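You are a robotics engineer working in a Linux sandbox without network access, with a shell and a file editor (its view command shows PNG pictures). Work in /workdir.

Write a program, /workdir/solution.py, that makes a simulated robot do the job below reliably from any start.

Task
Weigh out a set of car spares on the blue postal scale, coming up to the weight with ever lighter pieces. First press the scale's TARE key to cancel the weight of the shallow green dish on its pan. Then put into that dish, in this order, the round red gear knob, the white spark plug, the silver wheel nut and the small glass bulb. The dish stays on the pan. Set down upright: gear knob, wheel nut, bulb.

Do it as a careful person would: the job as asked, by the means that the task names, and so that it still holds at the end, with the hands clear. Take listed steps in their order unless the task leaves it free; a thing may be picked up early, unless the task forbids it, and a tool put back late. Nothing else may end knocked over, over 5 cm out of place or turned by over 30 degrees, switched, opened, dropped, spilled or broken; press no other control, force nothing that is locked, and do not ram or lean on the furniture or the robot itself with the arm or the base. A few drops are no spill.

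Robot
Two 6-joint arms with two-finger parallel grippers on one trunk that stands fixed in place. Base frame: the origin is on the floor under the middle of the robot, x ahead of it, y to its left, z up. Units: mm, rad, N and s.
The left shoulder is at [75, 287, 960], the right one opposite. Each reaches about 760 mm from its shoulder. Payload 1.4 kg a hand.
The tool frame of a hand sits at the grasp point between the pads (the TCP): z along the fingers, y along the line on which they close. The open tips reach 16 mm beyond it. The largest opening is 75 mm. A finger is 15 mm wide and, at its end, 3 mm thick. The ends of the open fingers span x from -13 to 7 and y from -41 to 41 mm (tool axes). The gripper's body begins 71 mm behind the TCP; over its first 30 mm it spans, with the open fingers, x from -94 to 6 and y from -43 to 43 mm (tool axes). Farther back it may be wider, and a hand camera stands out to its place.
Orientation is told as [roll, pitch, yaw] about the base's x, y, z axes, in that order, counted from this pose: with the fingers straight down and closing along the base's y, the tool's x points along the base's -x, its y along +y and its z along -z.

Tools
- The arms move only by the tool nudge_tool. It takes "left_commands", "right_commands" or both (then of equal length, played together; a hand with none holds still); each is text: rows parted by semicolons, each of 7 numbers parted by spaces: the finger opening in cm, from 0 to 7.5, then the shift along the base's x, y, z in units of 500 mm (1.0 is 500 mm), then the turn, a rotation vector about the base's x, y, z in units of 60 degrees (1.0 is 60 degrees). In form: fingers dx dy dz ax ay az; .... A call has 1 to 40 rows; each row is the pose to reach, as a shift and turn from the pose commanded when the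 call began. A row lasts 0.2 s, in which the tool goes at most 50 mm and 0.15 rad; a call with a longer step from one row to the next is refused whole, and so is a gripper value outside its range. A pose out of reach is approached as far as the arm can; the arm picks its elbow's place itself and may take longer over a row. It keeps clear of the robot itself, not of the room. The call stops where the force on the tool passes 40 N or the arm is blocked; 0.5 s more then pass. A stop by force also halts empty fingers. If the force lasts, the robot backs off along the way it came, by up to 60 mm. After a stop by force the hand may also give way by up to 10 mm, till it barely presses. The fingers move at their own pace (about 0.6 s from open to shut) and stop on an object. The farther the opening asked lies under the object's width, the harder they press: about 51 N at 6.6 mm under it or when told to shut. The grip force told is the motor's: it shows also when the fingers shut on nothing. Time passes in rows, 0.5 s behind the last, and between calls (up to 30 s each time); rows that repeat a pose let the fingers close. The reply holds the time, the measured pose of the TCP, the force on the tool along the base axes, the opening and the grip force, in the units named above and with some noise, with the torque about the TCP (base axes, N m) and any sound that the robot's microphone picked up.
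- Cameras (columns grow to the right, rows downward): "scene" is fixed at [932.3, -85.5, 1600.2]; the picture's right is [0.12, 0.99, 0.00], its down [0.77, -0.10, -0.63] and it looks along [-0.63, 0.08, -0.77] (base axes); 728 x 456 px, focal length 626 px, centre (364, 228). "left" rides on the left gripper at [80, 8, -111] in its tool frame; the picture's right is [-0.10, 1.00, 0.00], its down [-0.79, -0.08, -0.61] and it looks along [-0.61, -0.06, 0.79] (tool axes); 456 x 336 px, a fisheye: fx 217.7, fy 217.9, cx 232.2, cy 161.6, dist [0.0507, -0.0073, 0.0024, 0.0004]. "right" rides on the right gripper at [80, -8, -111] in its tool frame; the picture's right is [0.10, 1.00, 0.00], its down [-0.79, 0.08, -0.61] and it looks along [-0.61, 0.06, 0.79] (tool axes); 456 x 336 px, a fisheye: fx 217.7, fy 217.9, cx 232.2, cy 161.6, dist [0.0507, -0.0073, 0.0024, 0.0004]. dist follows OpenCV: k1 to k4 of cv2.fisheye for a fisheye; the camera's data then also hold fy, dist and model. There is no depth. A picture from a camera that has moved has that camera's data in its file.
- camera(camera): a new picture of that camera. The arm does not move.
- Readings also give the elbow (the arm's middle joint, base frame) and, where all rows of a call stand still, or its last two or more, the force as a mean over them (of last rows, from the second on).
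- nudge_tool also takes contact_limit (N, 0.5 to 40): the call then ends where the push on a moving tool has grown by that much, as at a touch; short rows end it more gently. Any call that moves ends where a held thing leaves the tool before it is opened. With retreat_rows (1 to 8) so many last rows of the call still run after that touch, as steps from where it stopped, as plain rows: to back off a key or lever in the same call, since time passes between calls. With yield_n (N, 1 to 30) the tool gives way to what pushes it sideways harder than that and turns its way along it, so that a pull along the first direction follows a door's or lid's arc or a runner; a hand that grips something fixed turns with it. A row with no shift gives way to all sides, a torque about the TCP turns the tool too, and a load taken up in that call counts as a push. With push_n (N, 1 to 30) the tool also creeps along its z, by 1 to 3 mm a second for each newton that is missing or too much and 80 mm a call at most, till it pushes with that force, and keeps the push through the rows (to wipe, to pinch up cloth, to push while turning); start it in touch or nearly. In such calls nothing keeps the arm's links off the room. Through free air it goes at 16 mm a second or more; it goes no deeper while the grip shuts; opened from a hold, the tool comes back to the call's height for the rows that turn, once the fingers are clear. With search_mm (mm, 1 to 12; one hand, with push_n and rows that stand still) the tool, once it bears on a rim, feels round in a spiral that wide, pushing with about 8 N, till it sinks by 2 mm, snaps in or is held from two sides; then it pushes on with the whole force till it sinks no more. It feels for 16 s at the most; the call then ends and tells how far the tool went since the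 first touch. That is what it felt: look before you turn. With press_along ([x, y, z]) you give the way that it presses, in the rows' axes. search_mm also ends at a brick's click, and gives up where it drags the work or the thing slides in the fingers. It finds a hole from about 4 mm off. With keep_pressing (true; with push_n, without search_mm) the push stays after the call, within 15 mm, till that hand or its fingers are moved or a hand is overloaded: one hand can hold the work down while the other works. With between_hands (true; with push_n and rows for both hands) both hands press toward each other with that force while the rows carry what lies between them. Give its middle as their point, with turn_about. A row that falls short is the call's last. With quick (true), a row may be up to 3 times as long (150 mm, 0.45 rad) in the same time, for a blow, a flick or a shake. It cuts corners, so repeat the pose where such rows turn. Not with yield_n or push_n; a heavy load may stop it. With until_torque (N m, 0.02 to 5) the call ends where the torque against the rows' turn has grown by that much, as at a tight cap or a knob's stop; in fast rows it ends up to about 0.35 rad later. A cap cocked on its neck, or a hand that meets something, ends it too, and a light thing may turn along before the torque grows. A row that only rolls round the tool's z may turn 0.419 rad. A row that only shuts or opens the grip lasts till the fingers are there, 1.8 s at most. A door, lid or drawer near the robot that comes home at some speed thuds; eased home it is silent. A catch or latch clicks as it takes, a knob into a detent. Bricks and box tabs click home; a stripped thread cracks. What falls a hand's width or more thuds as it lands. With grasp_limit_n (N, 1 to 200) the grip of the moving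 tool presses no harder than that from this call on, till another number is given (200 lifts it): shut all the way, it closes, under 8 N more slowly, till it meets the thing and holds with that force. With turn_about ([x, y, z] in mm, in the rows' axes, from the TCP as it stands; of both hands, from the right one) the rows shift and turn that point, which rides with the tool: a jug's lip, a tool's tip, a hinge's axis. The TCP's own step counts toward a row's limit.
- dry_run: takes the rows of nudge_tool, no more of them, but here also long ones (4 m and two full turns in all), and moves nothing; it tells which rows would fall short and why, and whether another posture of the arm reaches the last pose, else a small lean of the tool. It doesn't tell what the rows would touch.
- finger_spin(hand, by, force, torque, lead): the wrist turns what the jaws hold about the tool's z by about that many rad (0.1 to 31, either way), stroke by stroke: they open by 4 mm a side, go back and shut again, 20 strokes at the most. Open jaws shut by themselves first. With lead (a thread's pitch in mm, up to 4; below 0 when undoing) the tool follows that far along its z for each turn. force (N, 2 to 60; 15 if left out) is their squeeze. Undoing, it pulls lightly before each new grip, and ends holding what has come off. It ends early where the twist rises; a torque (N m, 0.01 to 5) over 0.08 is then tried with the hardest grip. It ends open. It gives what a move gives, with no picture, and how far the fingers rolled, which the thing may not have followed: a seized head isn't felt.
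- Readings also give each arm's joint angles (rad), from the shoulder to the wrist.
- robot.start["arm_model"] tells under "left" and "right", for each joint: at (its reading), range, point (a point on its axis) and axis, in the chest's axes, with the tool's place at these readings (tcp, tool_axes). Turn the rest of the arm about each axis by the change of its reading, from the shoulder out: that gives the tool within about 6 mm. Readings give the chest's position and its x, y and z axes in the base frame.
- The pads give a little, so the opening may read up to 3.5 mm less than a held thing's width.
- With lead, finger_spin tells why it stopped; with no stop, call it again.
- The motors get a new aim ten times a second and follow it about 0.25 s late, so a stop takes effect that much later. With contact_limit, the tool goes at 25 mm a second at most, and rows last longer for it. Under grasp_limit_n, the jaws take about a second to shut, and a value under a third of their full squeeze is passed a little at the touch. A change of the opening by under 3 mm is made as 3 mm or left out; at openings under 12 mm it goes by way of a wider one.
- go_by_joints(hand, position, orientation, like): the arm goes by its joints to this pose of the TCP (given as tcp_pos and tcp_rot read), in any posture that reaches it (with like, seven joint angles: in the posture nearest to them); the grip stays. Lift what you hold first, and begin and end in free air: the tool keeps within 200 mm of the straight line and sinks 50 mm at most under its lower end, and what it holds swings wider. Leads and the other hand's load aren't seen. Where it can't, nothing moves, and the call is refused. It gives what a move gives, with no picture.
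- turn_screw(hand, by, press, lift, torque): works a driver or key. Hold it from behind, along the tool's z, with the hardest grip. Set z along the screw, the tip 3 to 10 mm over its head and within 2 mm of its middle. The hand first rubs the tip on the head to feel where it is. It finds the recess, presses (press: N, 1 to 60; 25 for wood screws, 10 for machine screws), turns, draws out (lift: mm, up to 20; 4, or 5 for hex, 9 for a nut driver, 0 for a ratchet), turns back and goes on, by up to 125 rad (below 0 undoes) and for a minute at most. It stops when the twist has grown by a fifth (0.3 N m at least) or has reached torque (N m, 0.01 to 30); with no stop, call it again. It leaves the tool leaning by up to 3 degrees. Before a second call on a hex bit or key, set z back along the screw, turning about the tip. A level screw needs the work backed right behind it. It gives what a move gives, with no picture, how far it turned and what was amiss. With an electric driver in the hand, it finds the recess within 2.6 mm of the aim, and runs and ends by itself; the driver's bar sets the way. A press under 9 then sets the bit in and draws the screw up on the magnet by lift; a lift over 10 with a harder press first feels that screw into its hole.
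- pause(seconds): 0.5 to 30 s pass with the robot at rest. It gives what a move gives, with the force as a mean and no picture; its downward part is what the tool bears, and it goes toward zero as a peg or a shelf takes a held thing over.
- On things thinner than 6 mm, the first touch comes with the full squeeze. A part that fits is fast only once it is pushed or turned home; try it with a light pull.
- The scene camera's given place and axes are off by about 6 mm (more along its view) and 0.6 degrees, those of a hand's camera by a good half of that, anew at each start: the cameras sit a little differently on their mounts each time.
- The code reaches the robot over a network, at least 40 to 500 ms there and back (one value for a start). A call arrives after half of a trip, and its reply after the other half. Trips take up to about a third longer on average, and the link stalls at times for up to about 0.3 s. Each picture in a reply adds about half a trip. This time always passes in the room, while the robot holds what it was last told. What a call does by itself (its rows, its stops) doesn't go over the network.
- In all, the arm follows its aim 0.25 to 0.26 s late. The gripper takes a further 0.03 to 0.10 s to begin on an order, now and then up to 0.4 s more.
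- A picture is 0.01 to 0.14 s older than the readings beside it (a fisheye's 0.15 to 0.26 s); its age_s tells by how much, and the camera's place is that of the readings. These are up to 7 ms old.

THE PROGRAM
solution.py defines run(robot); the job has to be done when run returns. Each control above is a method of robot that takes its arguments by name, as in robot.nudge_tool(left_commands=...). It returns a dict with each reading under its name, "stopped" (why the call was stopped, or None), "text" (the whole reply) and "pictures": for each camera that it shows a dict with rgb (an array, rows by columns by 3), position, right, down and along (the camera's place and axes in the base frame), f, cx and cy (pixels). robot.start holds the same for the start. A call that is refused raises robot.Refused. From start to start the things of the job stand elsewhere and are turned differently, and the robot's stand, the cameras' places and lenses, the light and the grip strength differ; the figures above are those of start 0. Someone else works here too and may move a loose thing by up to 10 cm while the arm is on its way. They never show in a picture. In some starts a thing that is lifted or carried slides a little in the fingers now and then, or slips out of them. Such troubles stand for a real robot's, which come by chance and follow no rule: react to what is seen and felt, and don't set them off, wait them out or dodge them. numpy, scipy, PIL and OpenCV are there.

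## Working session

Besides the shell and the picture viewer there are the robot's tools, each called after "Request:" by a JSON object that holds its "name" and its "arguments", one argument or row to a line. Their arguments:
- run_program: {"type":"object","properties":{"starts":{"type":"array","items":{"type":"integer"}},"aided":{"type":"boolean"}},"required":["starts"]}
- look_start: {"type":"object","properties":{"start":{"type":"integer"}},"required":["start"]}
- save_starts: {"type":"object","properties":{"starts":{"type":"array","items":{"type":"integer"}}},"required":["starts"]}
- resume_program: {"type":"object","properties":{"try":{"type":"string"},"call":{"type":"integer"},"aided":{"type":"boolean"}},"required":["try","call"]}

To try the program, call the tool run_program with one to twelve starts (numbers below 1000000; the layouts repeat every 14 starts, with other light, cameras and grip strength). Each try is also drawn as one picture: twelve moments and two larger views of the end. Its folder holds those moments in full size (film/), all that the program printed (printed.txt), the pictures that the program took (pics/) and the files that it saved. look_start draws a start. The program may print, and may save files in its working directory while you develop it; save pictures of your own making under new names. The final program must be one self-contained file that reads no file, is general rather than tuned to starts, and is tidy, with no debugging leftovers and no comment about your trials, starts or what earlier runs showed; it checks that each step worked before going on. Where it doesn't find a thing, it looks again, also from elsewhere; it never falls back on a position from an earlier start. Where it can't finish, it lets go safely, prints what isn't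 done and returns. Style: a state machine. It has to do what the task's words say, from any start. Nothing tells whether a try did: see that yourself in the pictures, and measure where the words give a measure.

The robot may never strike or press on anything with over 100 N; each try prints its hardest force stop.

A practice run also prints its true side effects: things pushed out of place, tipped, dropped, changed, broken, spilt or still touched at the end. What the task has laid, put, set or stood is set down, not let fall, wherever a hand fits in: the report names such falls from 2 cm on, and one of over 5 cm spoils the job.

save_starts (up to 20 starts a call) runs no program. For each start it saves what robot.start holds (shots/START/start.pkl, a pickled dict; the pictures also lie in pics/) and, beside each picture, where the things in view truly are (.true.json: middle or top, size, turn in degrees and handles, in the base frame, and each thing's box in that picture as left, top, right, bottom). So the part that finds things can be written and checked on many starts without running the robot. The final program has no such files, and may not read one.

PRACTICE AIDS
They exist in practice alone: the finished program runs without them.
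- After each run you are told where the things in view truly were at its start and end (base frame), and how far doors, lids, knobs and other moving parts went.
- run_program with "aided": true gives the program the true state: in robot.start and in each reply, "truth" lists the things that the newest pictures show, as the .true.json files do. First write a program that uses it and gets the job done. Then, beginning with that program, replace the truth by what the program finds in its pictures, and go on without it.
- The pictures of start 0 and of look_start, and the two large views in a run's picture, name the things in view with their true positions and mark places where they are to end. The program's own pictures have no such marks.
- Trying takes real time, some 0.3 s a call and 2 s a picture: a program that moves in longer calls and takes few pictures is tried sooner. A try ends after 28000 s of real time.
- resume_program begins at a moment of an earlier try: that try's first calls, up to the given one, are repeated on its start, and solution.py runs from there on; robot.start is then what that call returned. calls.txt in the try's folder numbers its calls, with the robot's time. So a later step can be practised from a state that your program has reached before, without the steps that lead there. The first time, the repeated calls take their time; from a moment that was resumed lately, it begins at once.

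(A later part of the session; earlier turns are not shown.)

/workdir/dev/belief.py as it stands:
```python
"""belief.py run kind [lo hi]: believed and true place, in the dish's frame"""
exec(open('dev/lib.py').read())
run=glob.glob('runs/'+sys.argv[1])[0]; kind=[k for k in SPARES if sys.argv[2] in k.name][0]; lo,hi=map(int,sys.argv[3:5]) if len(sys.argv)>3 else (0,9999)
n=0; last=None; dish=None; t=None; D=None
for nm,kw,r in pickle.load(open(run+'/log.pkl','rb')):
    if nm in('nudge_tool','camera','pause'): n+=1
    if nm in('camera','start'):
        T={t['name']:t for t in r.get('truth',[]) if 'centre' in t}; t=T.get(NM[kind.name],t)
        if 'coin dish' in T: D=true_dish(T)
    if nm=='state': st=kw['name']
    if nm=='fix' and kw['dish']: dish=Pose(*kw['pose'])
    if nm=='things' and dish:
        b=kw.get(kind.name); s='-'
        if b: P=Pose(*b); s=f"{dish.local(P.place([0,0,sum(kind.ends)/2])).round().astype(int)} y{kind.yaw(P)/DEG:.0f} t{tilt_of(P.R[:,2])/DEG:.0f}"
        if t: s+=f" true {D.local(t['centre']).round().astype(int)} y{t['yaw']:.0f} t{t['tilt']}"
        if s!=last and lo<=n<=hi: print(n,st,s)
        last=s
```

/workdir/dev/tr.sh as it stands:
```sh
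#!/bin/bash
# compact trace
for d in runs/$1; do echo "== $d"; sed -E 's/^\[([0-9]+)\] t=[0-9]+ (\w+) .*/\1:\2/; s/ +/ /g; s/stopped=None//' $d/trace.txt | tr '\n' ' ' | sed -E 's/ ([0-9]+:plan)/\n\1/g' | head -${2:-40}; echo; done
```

Request:
{"name": "run_program", "arguments": {
  "starts": [111,134,139,35,36,37,38,39,40,42,43,44],
  "aided": true
}}

```text
start 111: the program ran to its end; ended at 397 s after 133 calls; force stops 0; side effects: none; picture: runs/024_start111/film.png
truly, at the start (base frame, mm): postal scale tare key middle [437.0, -99.0, 809.0], slid to -0.0 (shut 0.0, open 3.0); gear knob middle [396.0, -328.0, 804.0], turned 21.0 degrees; coin dish top [554.0, -49.0, 819.0], turned -2.0 degrees; spark plug middle [613.0, -364.0, 789.0], turned 17.0 degrees; wheel nut middle [548.0, 99.0, 793.0], turned -42.0 degrees; tail lamp bulb middle [625.0, 228.0, 790.0], turned -42.0 degrees; postal scale middle [526.0, -47.0, 798.0], turned -92.0 degrees; coin dish middle [554.0, -49.0, 822.0], turned -2.0 degrees; rubber stamp middle [694.0, -165.0, 819.0], turned -92.0 degrees
truly, at the end (base frame, mm): postal scale tare key middle [437.0, -99.0, 809.0], slid to -0.0 (shut 0.0, open 3.0); gear knob middle [601.0, -77.0, 844.0], turned 96.0 degrees; coin dish top [554.0, -49.0, 819.0], turned -2.0 degrees; spark plug middle [566.0, -20.0, 829.0], turned 76.0 degrees; wheel nut middle [500.0, -30.0, 833.0], turned 1.0 degrees; tail lamp bulb middle [534.0, -65.0, 830.0], turned -150.0 degrees; postal scale middle [526.0, -47.0, 798.0], turned -92.0 degrees; coin dish middle [554.0, -49.0, 822.0], turned -2.0 degrees
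truly, parts that move: postal scale tare key slides from 0 (shut) to 3 (open) mm: -0 at the start, -0 to 3 on the way, -0 at the end; postage meter print key slides from 0 (shut) to 3 (open) mm: -0 at the start, -0 to -0 on the way, -0 at the end; postage meter rate key slides from 0 (shut) to 3 (open) mm: -0 at the start, -0 to -0 on the way, -0 at the end
Done.

start 134: the program ran to its end; ended at 404 s after 168 calls; force stops 0; side effects: none; picture: runs/024_start134/film.png
truly, at the start (base frame, mm): postal scale tare key middle [436.0, -41.0, 809.0], slid to -0.0 (shut 0.0, open 3.0); gear knob middle [444.0, -183.0, 804.0], turned -167.0 degrees; coin dish top [546.0, 23.0, 819.0], turned 4.0 degrees; spark plug middle [560.0, -107.0, 789.0], turned -87.0 degrees; wheel nut middle [385.0, 236.0, 793.0], turned -11.0 degrees; tail lamp bulb middle [606.0, 176.0, 790.0], turned -129.0 degrees; postal scale middle [518.0, 21.0, 798.0], turned -86.0 degrees; coin dish middle [546.0, 23.0, 822.0], turned 4.0 degrees; rubber stamp middle [698.0, -76.0, 819.0], turned -86.0 degrees
truly, at the end (base frame, mm): postal scale tare key middle [436.0, -41.0, 809.0], slid to -0.0 (shut 0.0, open 3.0); gear knob middle [603.0, 30.0, 844.0], turned -174.0 degrees; coin dish top [546.0, 23.0, 819.0], turned 4.0 degrees; spark plug middle [529.0, -1.0, 829.0], turned -91.0 degrees; wheel nut middle [492.0, 42.0, 833.0], turned 15.0 degrees; tail lamp bulb middle [539.0, 38.0, 830.0], turned -136.0 degrees; postal scale middle [518.0, 21.0, 798.0], turned -86.0 degrees; coin dish middle [546.0, 23.0, 822.0], turned 4.0 degrees
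truly, parts that move: postal scale tare key slides from 0 (shut) to 3 (open) mm: -0 at the start, -0 to 3 on the way, -0 at the end; postage meter print key slides from 0 (shut) to 3 (open) mm: -0 at the start, -0 to -0 on the way, -0 at the end; postage meter rate key slides from 0 (shut) to 3 (open) mm: -0 at the start, -0 to -0 on the way, -0 at the end
Done.

start 139: the program ran to its end; ended at 336 s after 141 calls; force stops 0; side effects: none; picture: runs/024_start139/film.png
truly, at the start (base frame, mm): postal scale tare key middle [437.0, -99.0, 809.0], slid to -0.0 (shut 0.0, open 3.0); gear knob middle [396.0, -328.0, 804.0], turned 21.0 degrees; coin dish top [554.0, -49.0, 819.0], turned -2.0 degrees; spark plug middle [613.0, -364.0, 789.0], turned 17.0 degrees; wheel nut middle [548.0, 99.0, 793.0], turned -42.0 degrees; tail lamp bulb middle [625.0, 228.0, 790.0], turned -42.0 degrees; postal scale middle [526.0, -47.0, 798.0], turned -92.0 degrees; coin dish middle [554.0, -49.0, 822.0], turned -2.0 degrees; rubber stamp middle [694.0, -165.0, 819.0], turned -92.0 degrees
truly, at the end (base frame, mm): postal scale tare key middle [437.0, -99.0, 809.0], slid to -0.0 (shut 0.0, open 3.0); gear knob middle [518.0, -76.0, 844.0], turned 110.0 degrees; coin dish top [554.0, -49.0, 819.0], turned -2.0 degrees; spark plug middle [590.0, -48.0, 829.0], turned 163.0 degrees; wheel nut middle [512.0, -23.0, 833.0], turned -75.0 degrees; tail lamp bulb middle [556.0, -31.0, 830.0], turned -136.0 degrees; postal scale middle [526.0, -47.0, 798.0], turned -92.0 degrees; coin dish middle [554.0, -49.0, 822.0], turned -2.0 degrees
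truly, parts that move: postal scale tare key slides from 0 (shut) to 3 (open) mm: -0 at the start, -0 to 3 on the way, -0 at the end; postage meter print key slides from 0 (shut) to 3 (open) mm: -0 at the start, -0 to -0 on the way, -0 at the end; postage meter rate key slides from 0 (shut) to 3 (open) mm: -0 at the start, -0 to -0 on the way, -0 at the end
Done.

start 35: the program ran to its end; ended at 413 s after 154 calls; force stops 0; side effects: none; picture: runs/024_start35/film.png
truly, at the start (base frame, mm): postal scale tare key middle [441.0, -77.0, 809.0], slid to -0.0 (shut 0.0, open 3.0); gear knob middle [412.0, -175.0, 804.0], turned -161.0 degrees; coin dish top [560.0, -33.0, 819.0], turned -6.0 degrees; spark plug middle [474.0, -318.0, 789.0], turned 101.0 degrees; wheel nut middle [540.0, 139.0, 793.0], turned -98.0 degrees; tail lamp bulb middle [511.0, 195.0, 790.0], turned 174.0 degrees; postal scale middle [533.0, -31.0, 798.0], turned -96.0 degrees; coin dish middle [560.0, -33.0, 822.0], turned -6.0 degrees; rubber stamp middle [693.0, -157.0, 819.0], turned -96.0 degrees
truly, at the end (base frame, mm): postal scale tare key middle [441.0, -77.0, 809.0], slid to -0.0 (shut 0.0, open 3.0); gear knob middle [614.0, -38.0, 844.0], turned -168.0 degrees; coin dish top [560.0, -32.0, 819.0], turned -6.0 degrees; spark plug middle [534.0, -55.0, 829.0], turned 89.0 degrees; wheel nut middle [563.0, -13.0, 833.0], turned -108.0 degrees; tail lamp bulb middle [507.0, -12.0, 830.0], turned -150.0 degrees; postal scale middle [533.0, -31.0, 798.0], turned -96.0 degrees; coin dish middle [560.0, -32.0, 822.0], turned -6.0 degrees
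truly, parts that move: postal scale tare key slides from 0 (shut) to 3 (open) mm: -0 at the start, -0 to 3 on the way, -0 at the end; postage meter print key slides from 0 (shut) to 3 (open) mm: -0 at the start, -0 to -0 on the way, -0 at the end
Done.

start 36: the program ran to its end; ended at 352 s after 145 calls; force stops 0; side effects: none; picture: runs/024_start36/film.png
truly, at the start (base frame, mm): postal scale tare key middle [436.0, -41.0, 809.0], slid to -0.0 (shut 0.0, open 3.0); gear knob middle [444.0, -183.0, 804.0], turned -167.0 degrees; coin dish top [546.0, 23.0, 819.0], turned 4.0 degrees; spark plug middle [560.0, -107.0, 789.0], turned -87.0 degrees; wheel nut middle [385.0, 236.0, 793.0], turned -11.0 degrees; tail lamp bulb middle [606.0, 176.0, 790.0], turned -129.0 degrees; postal scale middle [518.0, 21.0, 798.0], turned -86.0 degrees; coin dish middle [546.0, 23.0, 822.0], turned 4.0 degrees; envelope middle [709.0, 115.0, 782.0], turned -84.0 degrees
truly, at the end (base frame, mm): postal scale tare key middle [436.0, -41.0, 809.0], slid to -0.0 (shut 0.0, open 3.0); gear knob middle [602.0, 27.0, 844.0], turned -137.0 degrees; coin dish top [546.0, 23.0, 819.0], turned 4.0 degrees; spark plug middle [527.0, 46.0, 829.0], turned -77.0 degrees; wheel nut middle [492.0, -3.0, 833.0], turned 60.0 degrees; tail lamp bulb middle [541.0, 5.0, 830.0], turned -121.0 degrees; postal scale middle [518.0, 21.0, 798.0], turned -86.0 degrees; coin dish middle [546.0, 23.0, 822.0], turned 4.0 degrees
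truly, parts that move: postal scale tare key slides from 0 (shut) to 3 (open) mm: -0 at the start, -0 to 3 on the way, -0 at the end; postage meter print key slides from 0 (shut) to 3 (open) mm: -0 at the start, -0 to -0 on the way, -0 at the end; postage meter rate key slides from 0 (shut) to 3 (open) mm: -0 at the start, -0 to -0 on the way, -0 at the end
Done.

start 37: the program ran to its end; ended at 1115 s after 254 calls; force stops 0; side effects: none; picture: runs/024_start37/film.png
truly, at the start (base frame, mm): postal scale tare key middle [410.0, -53.0, 809.0], slid to -0.0 (shut 0.0, open 3.0); gear knob middle [382.0, -218.0, 804.0], turned 89.0 degrees; coin dish top [521.0, 8.0, 819.0], turned 3.0 degrees; spark plug middle [536.0, -325.0, 789.0], turned -80.0 degrees; wheel nut middle [407.0, 171.0, 793.0], turned -90.0 degrees; tail lamp bulb middle [419.0, 302.0, 790.0], turned 169.0 degrees; postal scale middle [493.0, 6.0, 798.0], turned -87.0 degrees; coin dish middle [521.0, 8.0, 822.0], turned 3.0 degrees; rubber stamp middle [672.0, -94.0, 819.0], turned -87.0 degrees
truly, at the end (base frame, mm): postal scale tare key middle [410.0, -53.0, 808.0], slid to -0.0 (shut 0.0, open 3.0); gear knob middle [571.0, -17.0, 844.0], turned 79.0 degrees; coin dish top [521.0, 8.0, 819.0], turned 3.0 degrees; spark plug middle [541.0, 36.0, 829.0], turned -91.0 degrees; wheel nut middle [468.0, 24.0, 833.0], turned -60.0 degrees; tail lamp bulb middle [508.0, -15.0, 830.0], turned 60.0 degrees; postal scale middle [493.0, 7.0, 798.0], turned -87.0 degrees; coin dish middle [521.0, 8.0, 822.0], turned 3.0 degrees
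truly, parts that move: postal scale tare key slides from 0 (shut) to 3 (open) mm: -0 at the start, -0 to 3 on the way, -0 at the end; postage meter print key slides from 0 (shut) to 3 (open) mm: -0 at the start, -0 to -0 on the way, -0 at the end; postage meter rate key slides from 0 (shut) to 3 (open) mm: -0 at the start, -0 to -0 on the way, -0 at the end
carry: stopped in row 8 (right hand): the held thing left the tool; the commanded pose is now the measured one
descend: the gear knob is not where it was
descend: the gear knob is not where it was
descend: the gear knob is not where it was
descend: the gear knob is not where it was
carry: stopped in row 6 (right hand): the held thing left the tool; the commanded pose is now the measured one
Done.

start 38: the program ran to its end; ended at 338 s after 135 calls; force stops 0; side effects: none; picture: runs/024_start38/film.png
truly, at the start (base frame, mm): postal scale tare key middle [420.0, -87.0, 809.0], slid to -0.0 (shut 0.0, open 3.0); gear knob middle [530.0, -215.0, 804.0], turned -160.0 degrees; coin dish top [537.0, -40.0, 819.0], turned -4.0 degrees; spark plug middle [437.0, -321.0, 789.0], turned 50.0 degrees; wheel nut middle [408.0, 201.0, 793.0], turned -65.0 degrees; tail lamp bulb middle [532.0, 122.0, 790.0], turned 120.0 degrees; postal scale middle [510.0, -38.0, 798.0], turned -94.0 degrees; coin dish middle [537.0, -40.0, 822.0], turned -4.0 degrees; rubber stamp middle [674.0, -160.0, 819.0], turned -94.0 degrees
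truly, at the end (base frame, mm): postal scale tare key middle [420.0, -87.0, 809.0], slid to -0.0 (shut 0.0, open 3.0); gear knob middle [592.0, -35.0, 844.0], turned -159.0 degrees; coin dish top [537.0, -40.0, 819.0], turned -4.0 degrees; spark plug middle [512.0, -11.0, 829.0], turned 75.0 degrees; wheel nut middle [485.0, -54.0, 833.0], turned -75.0 degrees; tail lamp bulb middle [538.0, -64.0, 830.0], turned 59.0 degrees; postal scale middle [510.0, -38.0, 798.0], turned -94.0 degrees; coin dish middle [537.0, -40.0, 822.0], turned -4.0 degrees
truly, parts that move: postal scale tare key slides from 0 (shut) to 3 (open) mm: -0 at the start, -0 to 3 on the way, -0 at the end; postage meter print key slides from 0 (shut) to 3 (open) mm: -0 at the start, -0 to -0 on the way, -0 at the end
descend: the right arm fell short
Done.

start 39: the program ran to its end; ended at 332 s after 129 calls; force stops 0; side effects: none; picture: runs/024_start39/film.png
truly, at the start (base frame, mm): postal scale tare key middle [438.0, -24.0, 809.0], slid to -0.0 (shut 0.0, open 3.0); gear knob middle [412.0, -253.0, 804.0], turned 70.0 degrees; coin dish top [549.0, 36.0, 819.0], turned 3.0 degrees; spark plug middle [607.0, -191.0, 789.0], turned 49.0 degrees; wheel nut middle [429.0, 322.0, 793.0], turned 92.0 degrees; tail lamp bulb middle [592.0, 274.0, 790.0], turned -103.0 degrees; postal scale middle [522.0, 35.0, 798.0], turned -87.0 degrees; coin dish middle [549.0, 36.0, 822.0], turned 3.0 degrees
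truly, at the end (base frame, mm): postal scale tare key middle [438.0, -24.0, 809.0], slid to -0.0 (shut 0.0, open 3.0); gear knob middle [498.0, 16.0, 844.0], turned 85.0 degrees; coin dish top [549.0, 36.0, 819.0], turned 3.0 degrees; spark plug middle [575.0, 12.0, 829.0], turned 104.0 degrees; wheel nut middle [530.0, 63.0, 833.0], turned 29.0 degrees; tail lamp bulb middle [581.0, 57.0, 830.0], turned -121.0 degrees; postal scale middle [522.0, 35.0, 798.0], turned -87.0 degrees; coin dish middle [549.0, 36.0, 822.0], turned 3.0 degrees
truly, parts that move: postal scale tare key slides from 0 (shut) to 3 (open) mm: -0 at the start, -0 to 3 on the way, -0 at the end; postage meter print key slides from 0 (shut) to 3 (open) mm: -0 at the start, -0 to -0 on the way, -0 at the end; postage meter rate key slides from 0 (shut) to 3 (open) mm: -0 at the start, -0 to -0 on the way, -0 at the end
Done.

start 40: the program ran to its end; ended at 530 s after 182 calls; force stops 0; side effects: none; picture: runs/024_start40/film.png
truly, at the start (base frame, mm): postal scale tare key middle [389.0, 158.0, 809.0], slid to -0.0 (shut 0.0, open 3.0); gear knob middle [461.0, 51.0, 804.0], turned 43.0 degrees; coin dish top [442.0, 273.0, 819.0], turned 39.0 degrees; spark plug middle [612.0, 126.0, 789.0], turned -27.0 degrees; wheel nut middle [217.0, 409.0, 793.0], turned 40.0 degrees; tail lamp bulb middle [233.0, 468.0, 790.0], turned -117.0 degrees; coin dish middle [442.0, 273.0, 822.0], turned 39.0 degrees; postal scale middle [421.0, 256.0, 798.0], turned -51.0 degrees; envelope middle [524.0, 442.0, 782.0], turned -49.0 degrees; rubber stamp middle [624.0, 279.0, 819.0], turned -51.0 degrees; envelope middle [359.0, 644.0, 782.0], turned -55.0 degrees
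truly, at the end (base frame, mm): postal scale tare key middle [389.0, 158.0, 809.0], slid to -0.0 (shut 0.0, open 3.0); gear knob middle [400.0, 243.0, 844.0], turned -166.0 degrees; coin dish top [442.0, 273.0, 819.0], turned 39.0 degrees; spark plug middle [483.0, 270.0, 829.0], turned -61.0 degrees; wheel nut middle [425.0, 288.0, 833.0], turned 119.0 degrees; tail lamp bulb middle [464.0, 306.0, 830.0], turned -16.0 degrees; postal scale middle [421.0, 256.0, 798.0], turned -51.0 degrees; coin dish middle [442.0, 273.0, 822.0], turned 39.0 degrees; envelope middle [524.0, 442.0, 782.0], turned -49.0 degrees
truly, parts that move: postal scale tare key slides from 0 (shut) to 3 (open) mm: -0 at the start, -0 to 3 on the way, -0 at the end; postage meter print key slides from 0 (shut) to 3 (open) mm: -0 at the start, -0 to -0 on the way, -0 at the end; postage meter rate key slides from 0 (shut) to 3 (open) mm: -0 at the start, -0 to -0 on the way, -0 at the end
descend: a pose is out of the left arm's reach
descend: a pose is out of the left arm's reach
descend: a pose is out of the left arm's reach
descend: a pose is out of the left arm's reach
descend: a pose is out of the left arm's reach
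Done.

start 42: the program ran to its end; ended at 464 s after 181 calls; force stops 0; side effects: none; picture: runs/024_start42/film.png
truly, at the start (base frame, mm): postal scale tare key middle [410.0, -78.0, 809.0], slid to -0.0 (shut 0.0, open 3.0); gear knob middle [457.0, -282.0, 804.0], turned -74.0 degrees; coin dish top [523.0, -21.0, 819.0], turned 1.0 degrees; spark plug middle [524.0, -333.0, 789.0], turned -171.0 degrees; wheel nut middle [382.0, 277.0, 793.0], turned -122.0 degrees; tail lamp bulb middle [504.0, 308.0, 790.0], turned 75.0 degrees; postal scale middle [495.0, -22.0, 798.0], turned -89.0 degrees; coin dish middle [523.0, -21.0, 822.0], turned 1.0 degrees; rubber stamp middle [670.0, -128.0, 819.0], turned -89.0 degrees; envelope middle [691.0, 63.0, 782.0], turned -87.0 degrees
truly, at the end (base frame, mm): postal scale tare key middle [410.0, -78.0, 809.0], slid to -0.0 (shut 0.0, open 3.0); gear knob middle [580.0, -28.0, 844.0], turned -60.0 degrees; coin dish top [524.0, -20.0, 819.0], turned 1.0 degrees; spark plug middle [505.0, -36.0, 829.0], turned -60.0 degrees; wheel nut middle [527.0, 8.0, 833.0], turned -121.0 degrees; tail lamp bulb middle [489.0, -2.0, 830.0], turned 105.0 degrees; postal scale middle [495.0, -22.0, 798.0], turned -89.0 degrees; coin dish middle [524.0, -20.0, 822.0], turned 1.0 degrees
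truly, parts that move: postal scale tare key slides from 0 (shut) to 3 (open) mm: -0 at the start, -0 to 3 on the way, -0 at the end; postage meter print key slides from 0 (shut) to 3 (open) mm: -0 at the start, -0 to -0 on the way, -0 at the end; postage meter rate key slides from 0 (shut) to 3 (open) mm: -0 at the start, -0 to -0 on the way, -0 at the end
descend: the spark plug is not where it was
carry: stopped in row 7 (right hand): the held thing left the tool; the commanded pose is now the measured one
Done.

start 43: the program ran to its end; ended at 346 s after 138 calls; force stops 0; side effects: none; picture: runs/024_start43/film.png
truly, at the start (base frame, mm): postal scale tare key middle [428.0, -89.0, 809.0], slid to -0.0 (shut 0.0, open 3.0); gear knob middle [514.0, -207.0, 804.0], turned -4.0 degrees; coin dish top [539.0, -27.0, 819.0], turned 3.0 degrees; spark plug middle [435.0, -241.0, 789.0], turned 22.0 degrees; wheel nut middle [410.0, 206.0, 793.0], turned 153.0 degrees; tail lamp bulb middle [489.0, 155.0, 790.0], turned 111.0 degrees; postal scale middle [511.0, -29.0, 798.0], turned -87.0 degrees; coin dish middle [539.0, -27.0, 822.0], turned 3.0 degrees
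truly, at the end (base frame, mm): postal scale tare key middle [428.0, -89.0, 809.0], slid to -0.0 (shut 0.0, open 3.0); gear knob middle [593.0, -28.0, 844.0], turned -5.0 degrees; coin dish top [539.0, -28.0, 819.0], turned 4.0 degrees; spark plug middle [516.0, -56.0, 829.0], turned 106.0 degrees; wheel nut middle [540.0, -8.0, 833.0], turned 135.0 degrees; tail lamp bulb middle [498.0, -13.0, 830.0], turned 46.0 degrees; postal scale middle [511.0, -29.0, 798.0], turned -87.0 degrees; coin dish middle [539.0, -28.0, 822.0], turned 4.0 degrees
truly, parts that move: postal scale tare key slides from 0 (shut) to 3 (open) mm: -0 at the start, -0 to 3 on the way, -0 at the end; postage meter print key slides from 0 (shut) to 3 (open) mm: -0 at the start, -0 to -0 on the way, -0 at the end; postage meter rate key slides from 0 (shut) to 3 (open) mm: -0 at the start, -0 to -0 on the way, -0 at the end
descend: the spark plug is not where it was
Done.

start 44: the program ran to its end; ended at 299 s after 140 calls; force stops 0; side effects: none; picture: runs/024_start44/film.png
truly, at the start (base frame, mm): postal scale tare key middle [475.0, -63.0, 809.0], slid to -0.0 (shut 0.0, open 3.0); gear knob middle [552.0, -313.0, 804.0], turned 3.0 degrees; coin dish top [587.0, -5.0, 819.0], turned 1.0 degrees; spark plug middle [606.0, -154.0, 789.0], turned -39.0 degrees; wheel nut middle [511.0, 272.0, 793.0], turned -51.0 degrees; tail lamp bulb middle [567.0, 138.0, 790.0], turned 25.0 degrees; postal scale middle [560.0, -6.0, 798.0], turned -89.0 degrees; coin dish middle [587.0, -5.0, 822.0], turned 1.0 degrees
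truly, at the end (base frame, mm): postal scale tare key middle [475.0, -63.0, 809.0], slid to -0.0 (shut 0.0, open 3.0); gear knob middle [536.0, -33.0, 844.0], turned 49.0 degrees; coin dish top [588.0, -6.0, 819.0], turned 1.0 degrees; spark plug middle [617.0, -31.0, 829.0], turned -76.0 degrees; wheel nut middle [542.0, 21.0, 833.0], turned -136.0 degrees; tail lamp bulb middle [600.0, 14.0, 830.0], turned 60.0 degrees; postal scale middle [560.0, -6.0, 798.0], turned -89.0 degrees
truly, parts that move: postal scale tare key slides from 0 (shut) to 3 (open) mm: -0 at the start, -0 to 3 on the way, -0 at the end; postage meter print key slides from 0 (shut) to 3 (open) mm: -0 at the start, -0 to -0 on the way, -0 at the end
Done.
```

```bash
cd /workdir && cp -r src src_v024 && cat dev/hook.py; cat dev/rep.py | head -40; python3 dev/rep.py '024*'; python3 dev/belief.py '024*start37' knob
```

```text
# ======== DEV HOOK
import pickle as _pk, traceback as _tb, time as _tm
import builtins as _bi
_txt=open('trace.txt','w')
def _pr(*a): _bi.print(*a,file=_txt,flush=True)
def print(*a):
    _pr(*a)
    if len(a)==1: _bi.print(*a)
class _Spy:
    def __init__(s,r): s.r=r; s.start=r.start; s.Refused=r.Refused; s.log=[('start',{},r.start)]; s.job=None; s.t=0
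    def __getattr__(s,n):
        def f(**kw):
            r=getattr(s.r,n)(**kw); s.log.append((n,kw,r)); s.t=r.get('t',s.t)
            if n=='nudge_tool':
                ex=[l for l in r['text'].split('\n') if any(w in l for w in ('sound','reach','click','thud','heard'))]
                if r['stopped'] or ex: _pr(f'   {[e[:100] for e in ex] or str()}')
            return r
        return f
_fo=fit_outline
def fit_outline(*a,**k):
    global _share
    r=_fo(*a,**k); _share=r[2]; return r
_fix=Arm.fix
def _fix2(self,view,known,*a):
    res=_fix(self,view,known,*a); S=self.robot
    S.log.append(('fix',dict(side=self.side,ok=res is not None,share=_share,pose=((res or known).p,(res or known).R),cam=(view.pose.p,view.pose.R),hand=(self.pose.p,self.pose.R),offset=self.offset,twist=turn_vector(self.twist),sd=np.sqrt(np.diag(self.doubt)),kind=S.job.kind and S.job.kind.name,dish=known is S.job.desk.dish),None)); S.nfix=getattr(S,'nfix',0)
    return res
def _ang(R):
    h=bearing(R[:,1])-np.pi/2; z=attitude(h).T@R[:,2]
    return f"h{wrap(h)/DEG:.0f} l{np.arctan2(z[0],-z[2])/DEG:.0f}"+(f" r{np.arcsin(R[2,1])/DEG:.0f}" if abs(R[2,1])>.02 else '')
def _wrap(name):
    f=getattr(Job,name)
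    def g(self):
        S=self.robot; _pr(f'[{sum(l[0] in ("nudge_tool","camera","pause") for l in S.log)}] t={S.t:.0f} {name} {self.kind.name if self.kind else ""}')
        S.log.append(('state',dict(name=name,kind=self.kind and self.kind.name),None))
        r=f(self)
        if (name=='plan' and r.__name__=='approach') or name=='aim':
            s=self.setting; _pr(f'    {s.grip.arm.side[0]} '+(f'{_ang(self.grip_pose().R)} o{s.grip.opening:.0f} {self.desk.things[self.kind].p.round()}' if name=='plan' else '')+f'>{_ang(s.hand.R)} c{s.grip.cost:.0f}/{s.cost:.0f} at {self.desk.dish.local(s.hand.place(s.grip.held.p)).round()}')
        S.log.append(('things',{k.name:(p.p,p.R) for k,p in self.desk.things.items()},None))
        return r
    g.__name__=name; setattr(Job,name,g)
def run(robot):
    Arm.fix=_fix2
    for n in STATES:
        if hasattr(Job,n) and not hasattr(getattr(Job,n),'_w'): _wrap(n); getattr(Job,n)._w=1
    S=_Spy(robot)
    try:
        S.job=Job(S); S.job.run()
    except Exception: _tb.print_exc()
    finally: _pk.dump(S.log,open('log.pkl','wb'))
STATES='survey seek tare plan approach descend close aim carry set_down inspect recover review finish'.split()
"""compact report: odd true moves, end state, low scores"""
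exec(open('dev/lib.py').read())
import re
for run in sorted(sum((glob.glob('runs/'+a) for a in sys.argv[1:]),[])):
    log=pickle.load(open(run+'/log.pkl','rb')); n=0; last={}; st={'name':'','kind':''}; out=[]; held=set()
    for name,kw,r in log:
        if name in('nudge_tool','camera','pause'): n+=1
        if name=='state':
            st=kw
            if st['name']=='carry': held.add(NM[st['kind']])
        if name not in('camera','start'): continue
        for t in r.get('truth',[]):
            if 'centre' in t and t['name'] in [*NM.values(),'coin dish','postal scale']:
                s=np.array([*t['centre'],t['yaw'],t['tilt']]); l=last.get(t['name']); last[t['name']]=(n,s)
                if t['name'] in held:
                    if st['name']!='set_down': held.discard(t['name'])
                    if st['name']=='inspect' and s[4]<3 or st['name']=='set_down' and s[4]<16: continue
                if l is not None and (np.abs(s-l[1])>[2,2,1,6,2]).any(): out.append(f"  {l[0]}-{n} {st['name']}/{(st['kind'] or '')[-4:]}: {t['name'][-4:]} {s.astype(int)} d{(s-l[1])[:2].astype(int)}")
    end=''
    if last:
        d=last['coin dish'][1]; D=Pose(np.r_[d[:2],DISH_FLOOR],attitude(d[3]*DEG))
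        end=' '.join(f"{D.local(last[v][1][:3])[:2].round().astype(int)}t{last[v][1][4]:.0f}" for v in NM.values())
    T=open(run+'/trace.txt').read()
    print(run[5:],end,'minfit',min(map(float,re.findall(r'fit (0\.\d+)',T))),'mindish',min(map(float,re.findall(r'dish (\d\.\d+)',T))),'plans',T.count(' plan '),'grips',T.count('width'),T.strip().split('\n')[-1]); 
    if out: print('\n'.join(out))
024_start111 [ 48 -26]t0 [11 29]t0 [-55  17]t0 [-19 -17]t0 minfit 0.51 mindish 0.56 plans 8 grips 4 Done.
024_start134 [57  3]t0 [-19 -23]t0 [-53  23]t0 [-6 15]t0 minfit 0.49 mindish 0.75 plans 8 grips 4 Done.
  22-24 approach/knob: knob [ 504 -216  804 -173    0] d[ 60 -33]
  24-27 approach/knob: knob [ 529 -231  804 -173    0] d[ 25 -15]
024_start139 [-35 -28]t0 [36  2]t0 [-43  25]t0 [ 1 18]t0 minfit 0.44 mindish 0.42 plans 7 grips 4 Done.
024_start35 [54  0]t0 [-23 -26]t0 [ 1 19]t0 [-55  14]t0 minfit 0.57 mindish 0.63 plans 10 grips 4 Done.
  16-18 approach/knob: knob [ 407 -239  804 -167    0] d[ -5 -64]
024_start36 [56  0]t0 [-17  24]t0 [-56 -22]t0 [ -6 -18]t0 minfit 0.47 mindish 0.69 plans 6 grips 4 Done.
024_start37 [ 49 -28]t0 [21 27]t0 [-52  19]t0 [-14 -22]t0 minfit 0.42 mindish 0.47 plans 27 grips 7 Done.
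  25-31 survey/knob: knob [ 465 -125  799  142   68] d[83 93]
  105-115 inspect/knob: knob [ 437 -232  799   38   68] d[ -28 -107]
  154-160 survey/plug: plug [ 548 -300  789  -83    0] d[12 25]
024_start38 [55  9]t0 [-27  27]t0 [-51 -18]t0 [  3 -24]t0 minfit 0.42 mindish 0.55 plans 7 grips 4 Done.
024_start39 [-52 -17]t0 [ 25 -25]t0 [-18  28]t0 [33 19]t0 minfit 0.49 mindish 0.64 plans 8 grips 4 Done.
024_start40 [-52   3]t0 [ 30 -28]t0 [-4 22]t0 [38 12]t0 minfit 0.42 mindish 0.86 plans 13 grips 4 Done.
024_start42 [56 -9]t0 [-19 -16]t0 [ 3 28]t0 [-35  19]t0 minfit 0.42 mindish 0.67 plans 8 grips 5 Done.
  46-49 descend/plug: plug [ 427 -323  789 -167    0] d[-97  10]
  76-82 survey/plug: plug [ 452 -285  789 -143    0] d[25 38]
024_start43 [54 -4]t0 [-25 -26]t0 [ 2 20]t0 [-40  18]t0 minfit 0.53 mindish 0.72 plans 7 grips 4 Done.
  42-45 descend/plug: plug [ 417 -323  789   22    0] d[-18 -82]
024_start44 [-52 -26]t0 [ 29 -26]t0 [-46  28]t0 [12 20]t0 minfit 0.5 mindish 0.69 plans 6 grips 4 Done.
15 tare [-149 -216  -16] y0 t0 true [-151 -218  -16] y89 t0
17 approach [-149 -218  -16] y0 t0 true [-151 -218  -16] y89 t0
25 descend [-149 -218  -16] y-0 t0 true [-151 -218  -16] y89 t0
26 close - true [-151 -218  -16] y89 t0
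31 survey [ -60 -129  -21] y66 t68 true [ -63 -130  -21] y142 t68
35 approach [ -65 -127  -16] y0 t0 true [ -63 -130  -21] y142 t68
38 approach [ -64 -129  -21] y62 t68 true [ -63 -130  -21] y142 t68
41 approach [ -62 -131  -21] y90 t68 true [ -63 -130  -21] y142 t68
43 approach [ -62 -131  -21] y97 t68 true [ -63 -130  -21] y142 t68
47 recover - true [ -63 -130  -21] y142 t68
49 survey [ -60 -129  -21] y66 t68 true [ -63 -130  -21] y142 t68
51 approach [ -63 -121  -16] y0 t0 true [ -63 -130  -21] y142 t68
54 approach [ -62 -132  -21] y64 t68 true [ -63 -130  -21] y142 t68
57 approach [ -63 -132  -21] y75 t68 true [ -63 -130  -21] y142 t68
61 recover - true [ -63 -130  -21] y142 t68
63 survey [ -60 -129  -21] y66 t68 true [ -63 -130  -21] y142 t68
65 approach [ -60 -122  -16] y0 t0 true [ -63 -130  -21] y142 t68
68 approach [ -64 -129  -21] y62 t68 true [ -63 -130  -21] y142 t68
71 approach [ -63 -130  -21] y77 t68 true [ -63 -130  -21] y142 t68
73 approach [ -62 -130  -21] y84 t68 true [ -63 -130  -21] y142 t68
77 recover - true [ -63 -130  -21] y142 t68
79 survey [ -60 -129  -21] y66 t68 true [ -63 -130  -21] y142 t68
81 approach [ -61 -123  -16] y0 t0 true [ -63 -130  -21] y142 t68
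84 approach [ -63 -132  -21] y64 t68 true [ -63 -130  -21] y142 t68
87 approach [ -63 -131  -21] y76 t68 true [ -63 -130  -21] y142 t68
91 recover - true [ -63 -130  -21] y142 t68
93 survey [ -61 -129  -21] y63 t68 true [ -63 -130  -21] y142 t68
95 approach [ -60 -122  -16] y-0 t0 true [ -63 -130  -21] y142 t68
98 approach [ -63 -128  -21] y58 t68 true [ -63 -130  -21] y142 t68
100 approach [ -63 -128  -21] y59 t68 true [ -63 -130  -21] y142 t68
105 descend [ -63 -128  -21] y60 t68 true [ -63 -130  -21] y142 t68
106 close - true [ -63 -130  -21] y142 t68
114 set_down [ -93 -238  -21] y-45 t68 true [ -63 -130  -21] y142 t68
115 inspect [ -93 -237  -21] y-43 t68 true [ -96 -235  -21] y38 t68
119 approach [ -93 -237  -21] y-42 t68 true [ -96 -235  -21] y38 t68
129 descend [ -93 -237  -21] y-40 t68 true [ -96 -235  -21] y38 t68
130 close - true [ -96 -235  -21] y38 t68
141 set_down [ 58 -31  24] y17 t0 true [ 51 -29  39] y79 t5
142 inspect [ 53 -29  24] y0 t0 true [ 49 -28  24] y79 t0
```

```bash
cd /workdir && dev/tr.sh '024*start37' 75 | tail -55; H=280 python3 dev/show.py '024*start37' '[35,38,41,43,46,100]' 3 1
```

```text
== runs/024_start37
0:survey fit 0.9 fit 0.68 fit 0.78 fit 0.56 1:tare dish 0.93 dish 0.65 dish 0.81 display 59  ['heard: click'] dish 0.85 display 34
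15:plan  r h15 l15 o75 [ 389. -217. 810.]>h15 l15 c0/2 at [-55. -12. 30.] 15:approach fit 1.04 17:descend fit 0.96 miss  fit 1.0 miss [1.7 0. 1. ] fit 0.98 miss [0.5 0.4 0.8] 25:close width 42.8 26:aim  r >h15 l15 c0/2 at [-55. -12. 30.] 26:carry   carry: stopped in row 8 (right hand): the held thing left the tool; the commanded pose is now the measured one 28:recover 29:survey fit 0.75 fit 0.76 fit 0.81 fit 0.65
31:plan  l h-99 l30 r7 o75 [ 475. -120. 802.]>h-135 l-39 r16 c12/18 at [55. 18. 30.] 31:approach dish 0.87
33:plan  l h-99 l30 r7 o75 [ 475. -120. 802.]>h-135 l-39 r16 c12/18 at [55. 18. 30.] 33:approach fit 0.47
35:plan  r h90 l15 o75 [ 467. -123. 810.]>h15 l15 c1/3 at [-55. -12. 30.] 35:approach fit 0.74
38:plan  l h-103 l30 r7 o75 [ 471. -121. 802.]>h-135 l-39 r16 c8/15 at [55. 18. 30.] 38:approach fit 0.42
41:plan  l h-90 l30 r7 o75 [ 470. -122. 802.]>h-150 l-38 r2 c6/13 at [-55. -30. 30.] 41:approach fit 0.45 43:descend fit None descend: the gear knob is not where it was 46:recover 47:survey fit 0.73 fit 0.76 fit 0.86 fit 0.64
49:plan  l h-99 l30 r7 o75 [ 475. -120. 802.]>h-135 l-39 r16 c11/18 at [55. 18. 30.] 49:approach fit 0.46
51:plan  r h90 l30 o75 [ 469. -118. 810.]>h30 l30 c4/9 at [ 55. -18. 30.] 51:approach fit 0.7
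54:plan  l h-101 l30 r7 o75 [ 473. -124. 802.]>h-135 l-39 r16 c9/16 at [55. 18. 30.] 54:approach fit 0.45 57:descend fit None descend: the gear knob is not where it was 60:recover 61:survey fit 0.7 fit 0.76 fit 0.86 fit 0.64
63:plan  l h-99 l30 r7 o75 [ 475. -120. 802.]>h-135 l-39 r16 c15/22 at [55. 18. 30.] 63:approach fit 0.45
65:plan  r h90 l15 o75 [ 472. -119. 810.]>h15 l15 c2/4 at [-55. -12. 30.] 65:approach fit 0.77
68:plan  l h-103 l30 r7 o75 [ 471. -120. 802.]>h-135 l-39 r16 c9/16 at [55. 18. 30.] 68:approach fit 0.42
71:plan  l h-103 l30 r7 o75 [ 471. -122. 802.]>h-150 l-38 r2 c7/14 at [-55. -30. 30.] 71:approach fit 0.44 73:descend fit None descend: the gear knob is not where it was 76:recover 77:survey fit 0.67 fit 0.76 fit 0.85 fit 0.65
79:plan  l h-99 l30 r7 o75 [ 475. -120. 802.]>h-135 l-39 r16 c19/26 at [55. 18. 30.] 79:approach fit 0.48
81:plan  r h90 l30 o75 [ 472. -119. 810.]>h30 l30 c4/9 at [ 55. -18. 30.] 81:approach fit 0.76
84:plan  l h-101 l30 r7 o75 [ 472. -123. 802.]>h-135 l-39 r16 c11/18 at [55. 18. 30.] 84:approach fit 0.46 87:descend fit None descend: the gear knob is not where it was 90:recover 91:survey fit 0.64 fit 0.76 fit 0.87 fit 0.65
93:plan  l h-102 l30 r7 o75 [ 475. -120. 802.]>h-135 l-39 r16 c19/26 at [55. 18. 30.] 93:approach fit 0.45
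95:plan  r h90 l30 o75 [ 472. -118. 810.]>h30 l30 c6/10 at [ 55. -18. 30.] 95:approach fit 0.68
98:plan  r h88 l15 o75 [ 473. -120. 802.]>h-15 l15 c5/22 at [ -90. -240. -18.] 98:approach fit 0.83 100:descend fit 0.79 miss  fit 0.67 miss [0.5 1.7 2.1] 105:close width 41.5 106:aim  r >h-15 l14 c5/22 at [ -90. -240. -18.] 106:carry 108:set_down rest [ 0.6 -2. -0.1] 114:inspect fit 1.01 115:survey fit 0.85 fit 0.76 fit 0.85 fit 0.65
117:plan  r h-28 l-15 r7 o75 [ 450. -238. 802.]>h30 l48 r-10 c4/7 at [ 55. -30. 31.] 117:approach fit 0.92 119:descend fit 0.8 miss  fit 0.84 miss [2.5 0.1 0.8] fit 0.84 miss [1.4 0.3 0.4] 129:close width 41.7 130:aim  r >h30 l48 r-10 c4/9 at [ 55. -30. 31.] 130:carry 132:set_down dish 0.66 dish 0.47 rest [ 2.7 -0.9 0.7] 141:inspect fit 0.88 142:survey fit 0.91 fit 0.76 fit 0.85 fit 0.64
144:plan  r h10 l30 o46 [ 530. -326. 789.]>h0 l30 c3/6 at [ 5. 24. 9.] 144:approach fit 0.76 146:descend fit 0.66 miss  fit 0.53 miss [0.5 2.3 0.3] 154:close width 14.5 155:aim  r >h0 l30 c3/5 at [ 5. 24. 9.] 155:carry   carry: stopped in row 6 (right hand): the held thing left the tool; the commanded pose is now the measured one 157:recover 158:survey fit 0.91 fit 0.67 fit 0.84 fit 0.64
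160:plan  r h7 l30 o46 [ 543. -300. 789.]>h0 l30 c3/5 at [ 5. 24. 9.] 160:approach fit 0.69 162:descend fit 0.62 miss  fit 0.6 miss [1. 3.7 1.2] fit 0.57 miss [1.1 0.6 0.8] 175:close width 14.5 176:aim  r >h0 l30 c3/5 at [ 5. 24. 9.] 176:carry 178:set_down dish 0.94 dish 0.85 rest [4.1 1.9 1.1] 188:inspect fit 0.6 189:survey fit 0.91 fit 0.75 fit 0.85 fit 0.64
191:plan  l h-14 l15 o50 [415. 168. 789.]>h0 l15 c0/1 at [-55. 18. 9.] 191:approach fit 0.64
193:plan  l h-27 l15 o50 [415. 169. 789.]>h0 l15 c0/1 at [-55. 18. 9.] 193:approach fit 0.67 195:descend fit 0.59 miss  fit 0.63 miss [ 1. 13.3 1.9] fit 0.66 miss [0.6 1.7 1.1] 208:close width 19.6 209:aim  l >h0 l15 c0/1 at [-55. 18. 9.] 209:carry 211:set_down dish 0.84 dish 0.86 rest [-0.7 0. 0.6] 221:inspect fit 0.58 222:survey fit 0.9 fit 0.75 fit 0.81 fit 0.67
224:plan  l h59 l23 o50 [426. 295. 790.]>h-15 l23 c2/2 at [-25. -18. 11.] 224:approach fit 0.7
226:plan  l h78 l23 o50 [425. 295. 790.]>h-15 l23 c2/3 at [-25. -18. 11.] 226:approach fit 0.69 228:descend fit 0.72 miss  fit 0.64 miss [1.5 1. 1. ] 239:close width 17.5 240:aim  l >h-30 l23 c2/3 at [-25. -18. 10.] 240:carry 242:set_down dish 0.95 dish 0.94 rest [ 4.7 -2.6 7.6] 251:inspect fit 0.87 252:survey fit 0.91 fit 0.75 fit 0.69 fit 0.63
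254:plan 254:finish Done. 
```

View /workdir/pics/m.png

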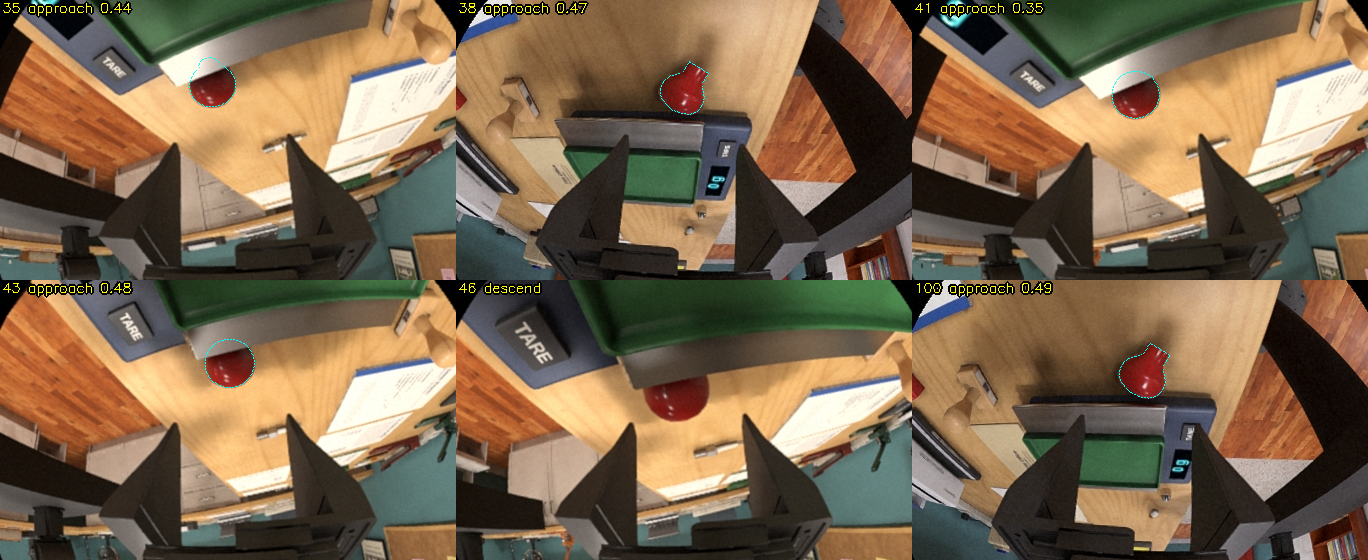

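```bash
cd /workdir && dev/tr.sh '024*start40' 75 | cut -c1-420; dev/tr.sh '024*start38' 75 | grep -A1 'fell short' | cut -c1-700; python3 dev/belief.py '024*start40' nut
```

```text
== runs/024_start40
0:survey fit 0.85 fit 0.54 fit 0.42 fit 0.48 1:tare dish 0.92 dish 0.88 dish 0.86 display None  ['heard: click'] dish 0.87 dish 0.96 display 33
17:plan  l h-120 l-7 o75 [470. 54. 810.]>h-45 l-8 c2/4 at [-35. 30. 30.] 17:approach fit 1.01 19:descend fit 0.94 miss  fit 0.82 miss [0.5 3.2 2.7] fit 0.78 miss [1. 0.4 1.2] 26:close width 42.9 27:aim  l >h30 l-7 c2/5 at [-55. 6. 30.] 27:carry 29:set_down dish 0.97 dish 0.99 rest [ 1.7 -1.3 2.7] 38:inspect fit 0.97 39:survey fit 0.87 fit 0.63 fit 0.52 fit 0.57
41:plan  l h-116 l-8 r7 o46 [617. 120. 789.]>h45 l-8 c16/23 at [35. 30. 9.] 41:approach fit 0.82 43:descend fit 0.81 miss  descend: a pose is out of the left arm's reach 46:recover 47:survey fit 0.87 fit 0.63 fit 0.52 fit 0.55
49:plan  l h63 l-0 r-14 o37 [616. 120. 789.]>h45 l0 c21/24 at [ 5. -30. 9.] 49:approach fit 0.84 51:descend fit 0.8 miss  descend: a pose is out of the left arm's reach 54:recover 55:survey fit 0.88 fit 0.63 fit 0.55 fit 0.58
57:plan  l h-117 l-8 r7 o46 [616. 120. 789.]>h-45 l-8 c11/17 at [ 55. -12. 9.] 57:approach fit 0.81 59:descend fit 0.76 miss  descend: a pose is out of the left arm's reach 62:recover 63:survey fit 0.88 fit 0.64 fit 0.51 fit 0.56
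65:plan  l h63 l-0 r-14 o37 [616. 120. 789.]>h45 l0 c25/28 at [ 5. -30. 9.] 65:approach fit 0.87 67:descend fit 0.78 miss  descend: a pose is out of the left arm's reach 70:recover 71:survey fit 0.88 fit 0.63 fit 0.52 fit 0.55
73:plan  l h-118 l-8 r7 o46 [616. 120. 789.]>h30 l-8 c14/15 at [35. 24. 9.] 73:approach fit 0.8
75:plan  l h-117 l-0 r7 o46 [616. 141. 789.]>h45 l0 c5/9 at [35. 30. 9.] 75:approach fit 0.8 77:descend fit 0.7 miss  descend: a pose is out of the left arm's reach 80:recover 81:survey fit 0.87 fit 0.63 fit 0.53 fit 0.57
83:plan  l h61 l0 r-14 o37 [618. 132. 789.]>h45 l0 c30/33 at [ 5. -30. 9.] 83:approach fit 0.86 85:descend fit 0.74 miss  fit 0.74 miss [10. 2.6 1.9] fit 0.62 miss [0. 5.7 2.7] fit 0.59 miss [0.8 0.1 1.8] 107:close width 14.5 108:aim  l >h30 l0 c30/34 at [ 15. -24. 9.] 108:carry 111:set_down dish 0.98 dish 0.99 rest [1.8 0.5 3.8] 120:inspect fit 0.76 121:survey fit 0.87 fit 0.69 fit 0.55 fit 0.56
123:plan  l h22 l-22 o50 [227. 415. 789.]>h45 l-14 c16/23 at [-5. 24. 10.] 123:approach fit 0.63
125:plan  l h-15 l-23 o50 [226. 414. 789.]>h75 l-23 c18/26 at [-5. 24. 9.] 125:approach fit 0.53 127:descend fit 0.67 miss  fit 0.59 miss [4.6 7.2 1.3] fit 0.62 miss [0.8 0.5 1.2] 140:close width 19.4 141:aim  l >h60 l-16 c18/28 at [-5. 24. 10.] 141:carry 143:set_down dish 0.97 dish 0.98 rest [1.3 0.2 4. ] 152:inspect fit 0.67 153:survey fit 0.87 fit 0.71 fit 0.54 fit 0.55
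155:plan  l h12 l-8 r-7 o50 [244. 480. 790.]>h-60 l-8 c2/4 at [45. 12. 10.] 155:approach fit 0.67
157:plan  l h-36 l-15 r-7 o50 [245. 462. 790.]>h75 l-15 c5/12 at [45. 18. 10.] 157:approach fit 0.79 159:descend fit 0.84 miss  fit 0.89 miss [0.5 0.7 0.5] 167:close width 17.7 168:aim  l >h75 l-15 c5/9 at [45. 18. 10.] 168:carry 170:set_down dish 0.95 dish 0.97 rest [-0.2 -2.2 1.7] 179:inspect fit 0.83 180:survey fit 0.86 fit 0.68 fit 0.68 fit 0.53
182:plan 182:finish Done. 
68:plan  r h54 l30 o50 [417. 196. 789.]>h45 l30 c6/7 at [ 5. -18. 9.] 68:approach fit 0.68 71:descend  ['right hand out of reach, approached as far as the arm can: row 3 (row 3: the arm would meet the othe'] descend: the right arm fell short 73:recover 75:survey fit 0.92 fit 0.78 fit 0.74 fit 0.49
77:plan  l h-3 l22 o50 [417. 197. 789.]>h-15 l22 c1/3 at [-55. -12. 9.] 77:approach fit 0.65 79:descend fit 0.67 miss  fit 0.71 miss [0.1 9.9 1.7] fit 0.69 miss [0.9 1.8 1.5] 93:close width 19.6 94:aim  l >h-15 l23 c1/2 at [-55. -18. 9.] 94:carry 96:set_down dish 0.84 dish 0.93 rest [ 0.4 -0.3 0.6] 105:inspect fit 0.66 106:survey fit 0.93 fit 0.75 fit 0.76 fit 0.68
17 tare [-86 249 -27] y-7 t0 true [-89 247 -27] y40 t0
120 set_down [-87 249 -27] y-7 t0 true [-89 247 -27] y40 t0
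125 approach [-87 249 -27] y15 t0 true [-89 247 -27] y40 t0
127 approach [-87 249 -27] y13 t0 true [-89 247 -27] y40 t0
140 descend [-87 249 -27] y12 t0 true [-89 247 -27] y40 t0
141 close - true [-89 247 -27] y40 t0
152 set_down [-4 23 13] y61 t0 true [-4 20 20] y120 t9
153 inspect [-2 22 13] y31 t0 true [-4 22 13] y119 t0
```

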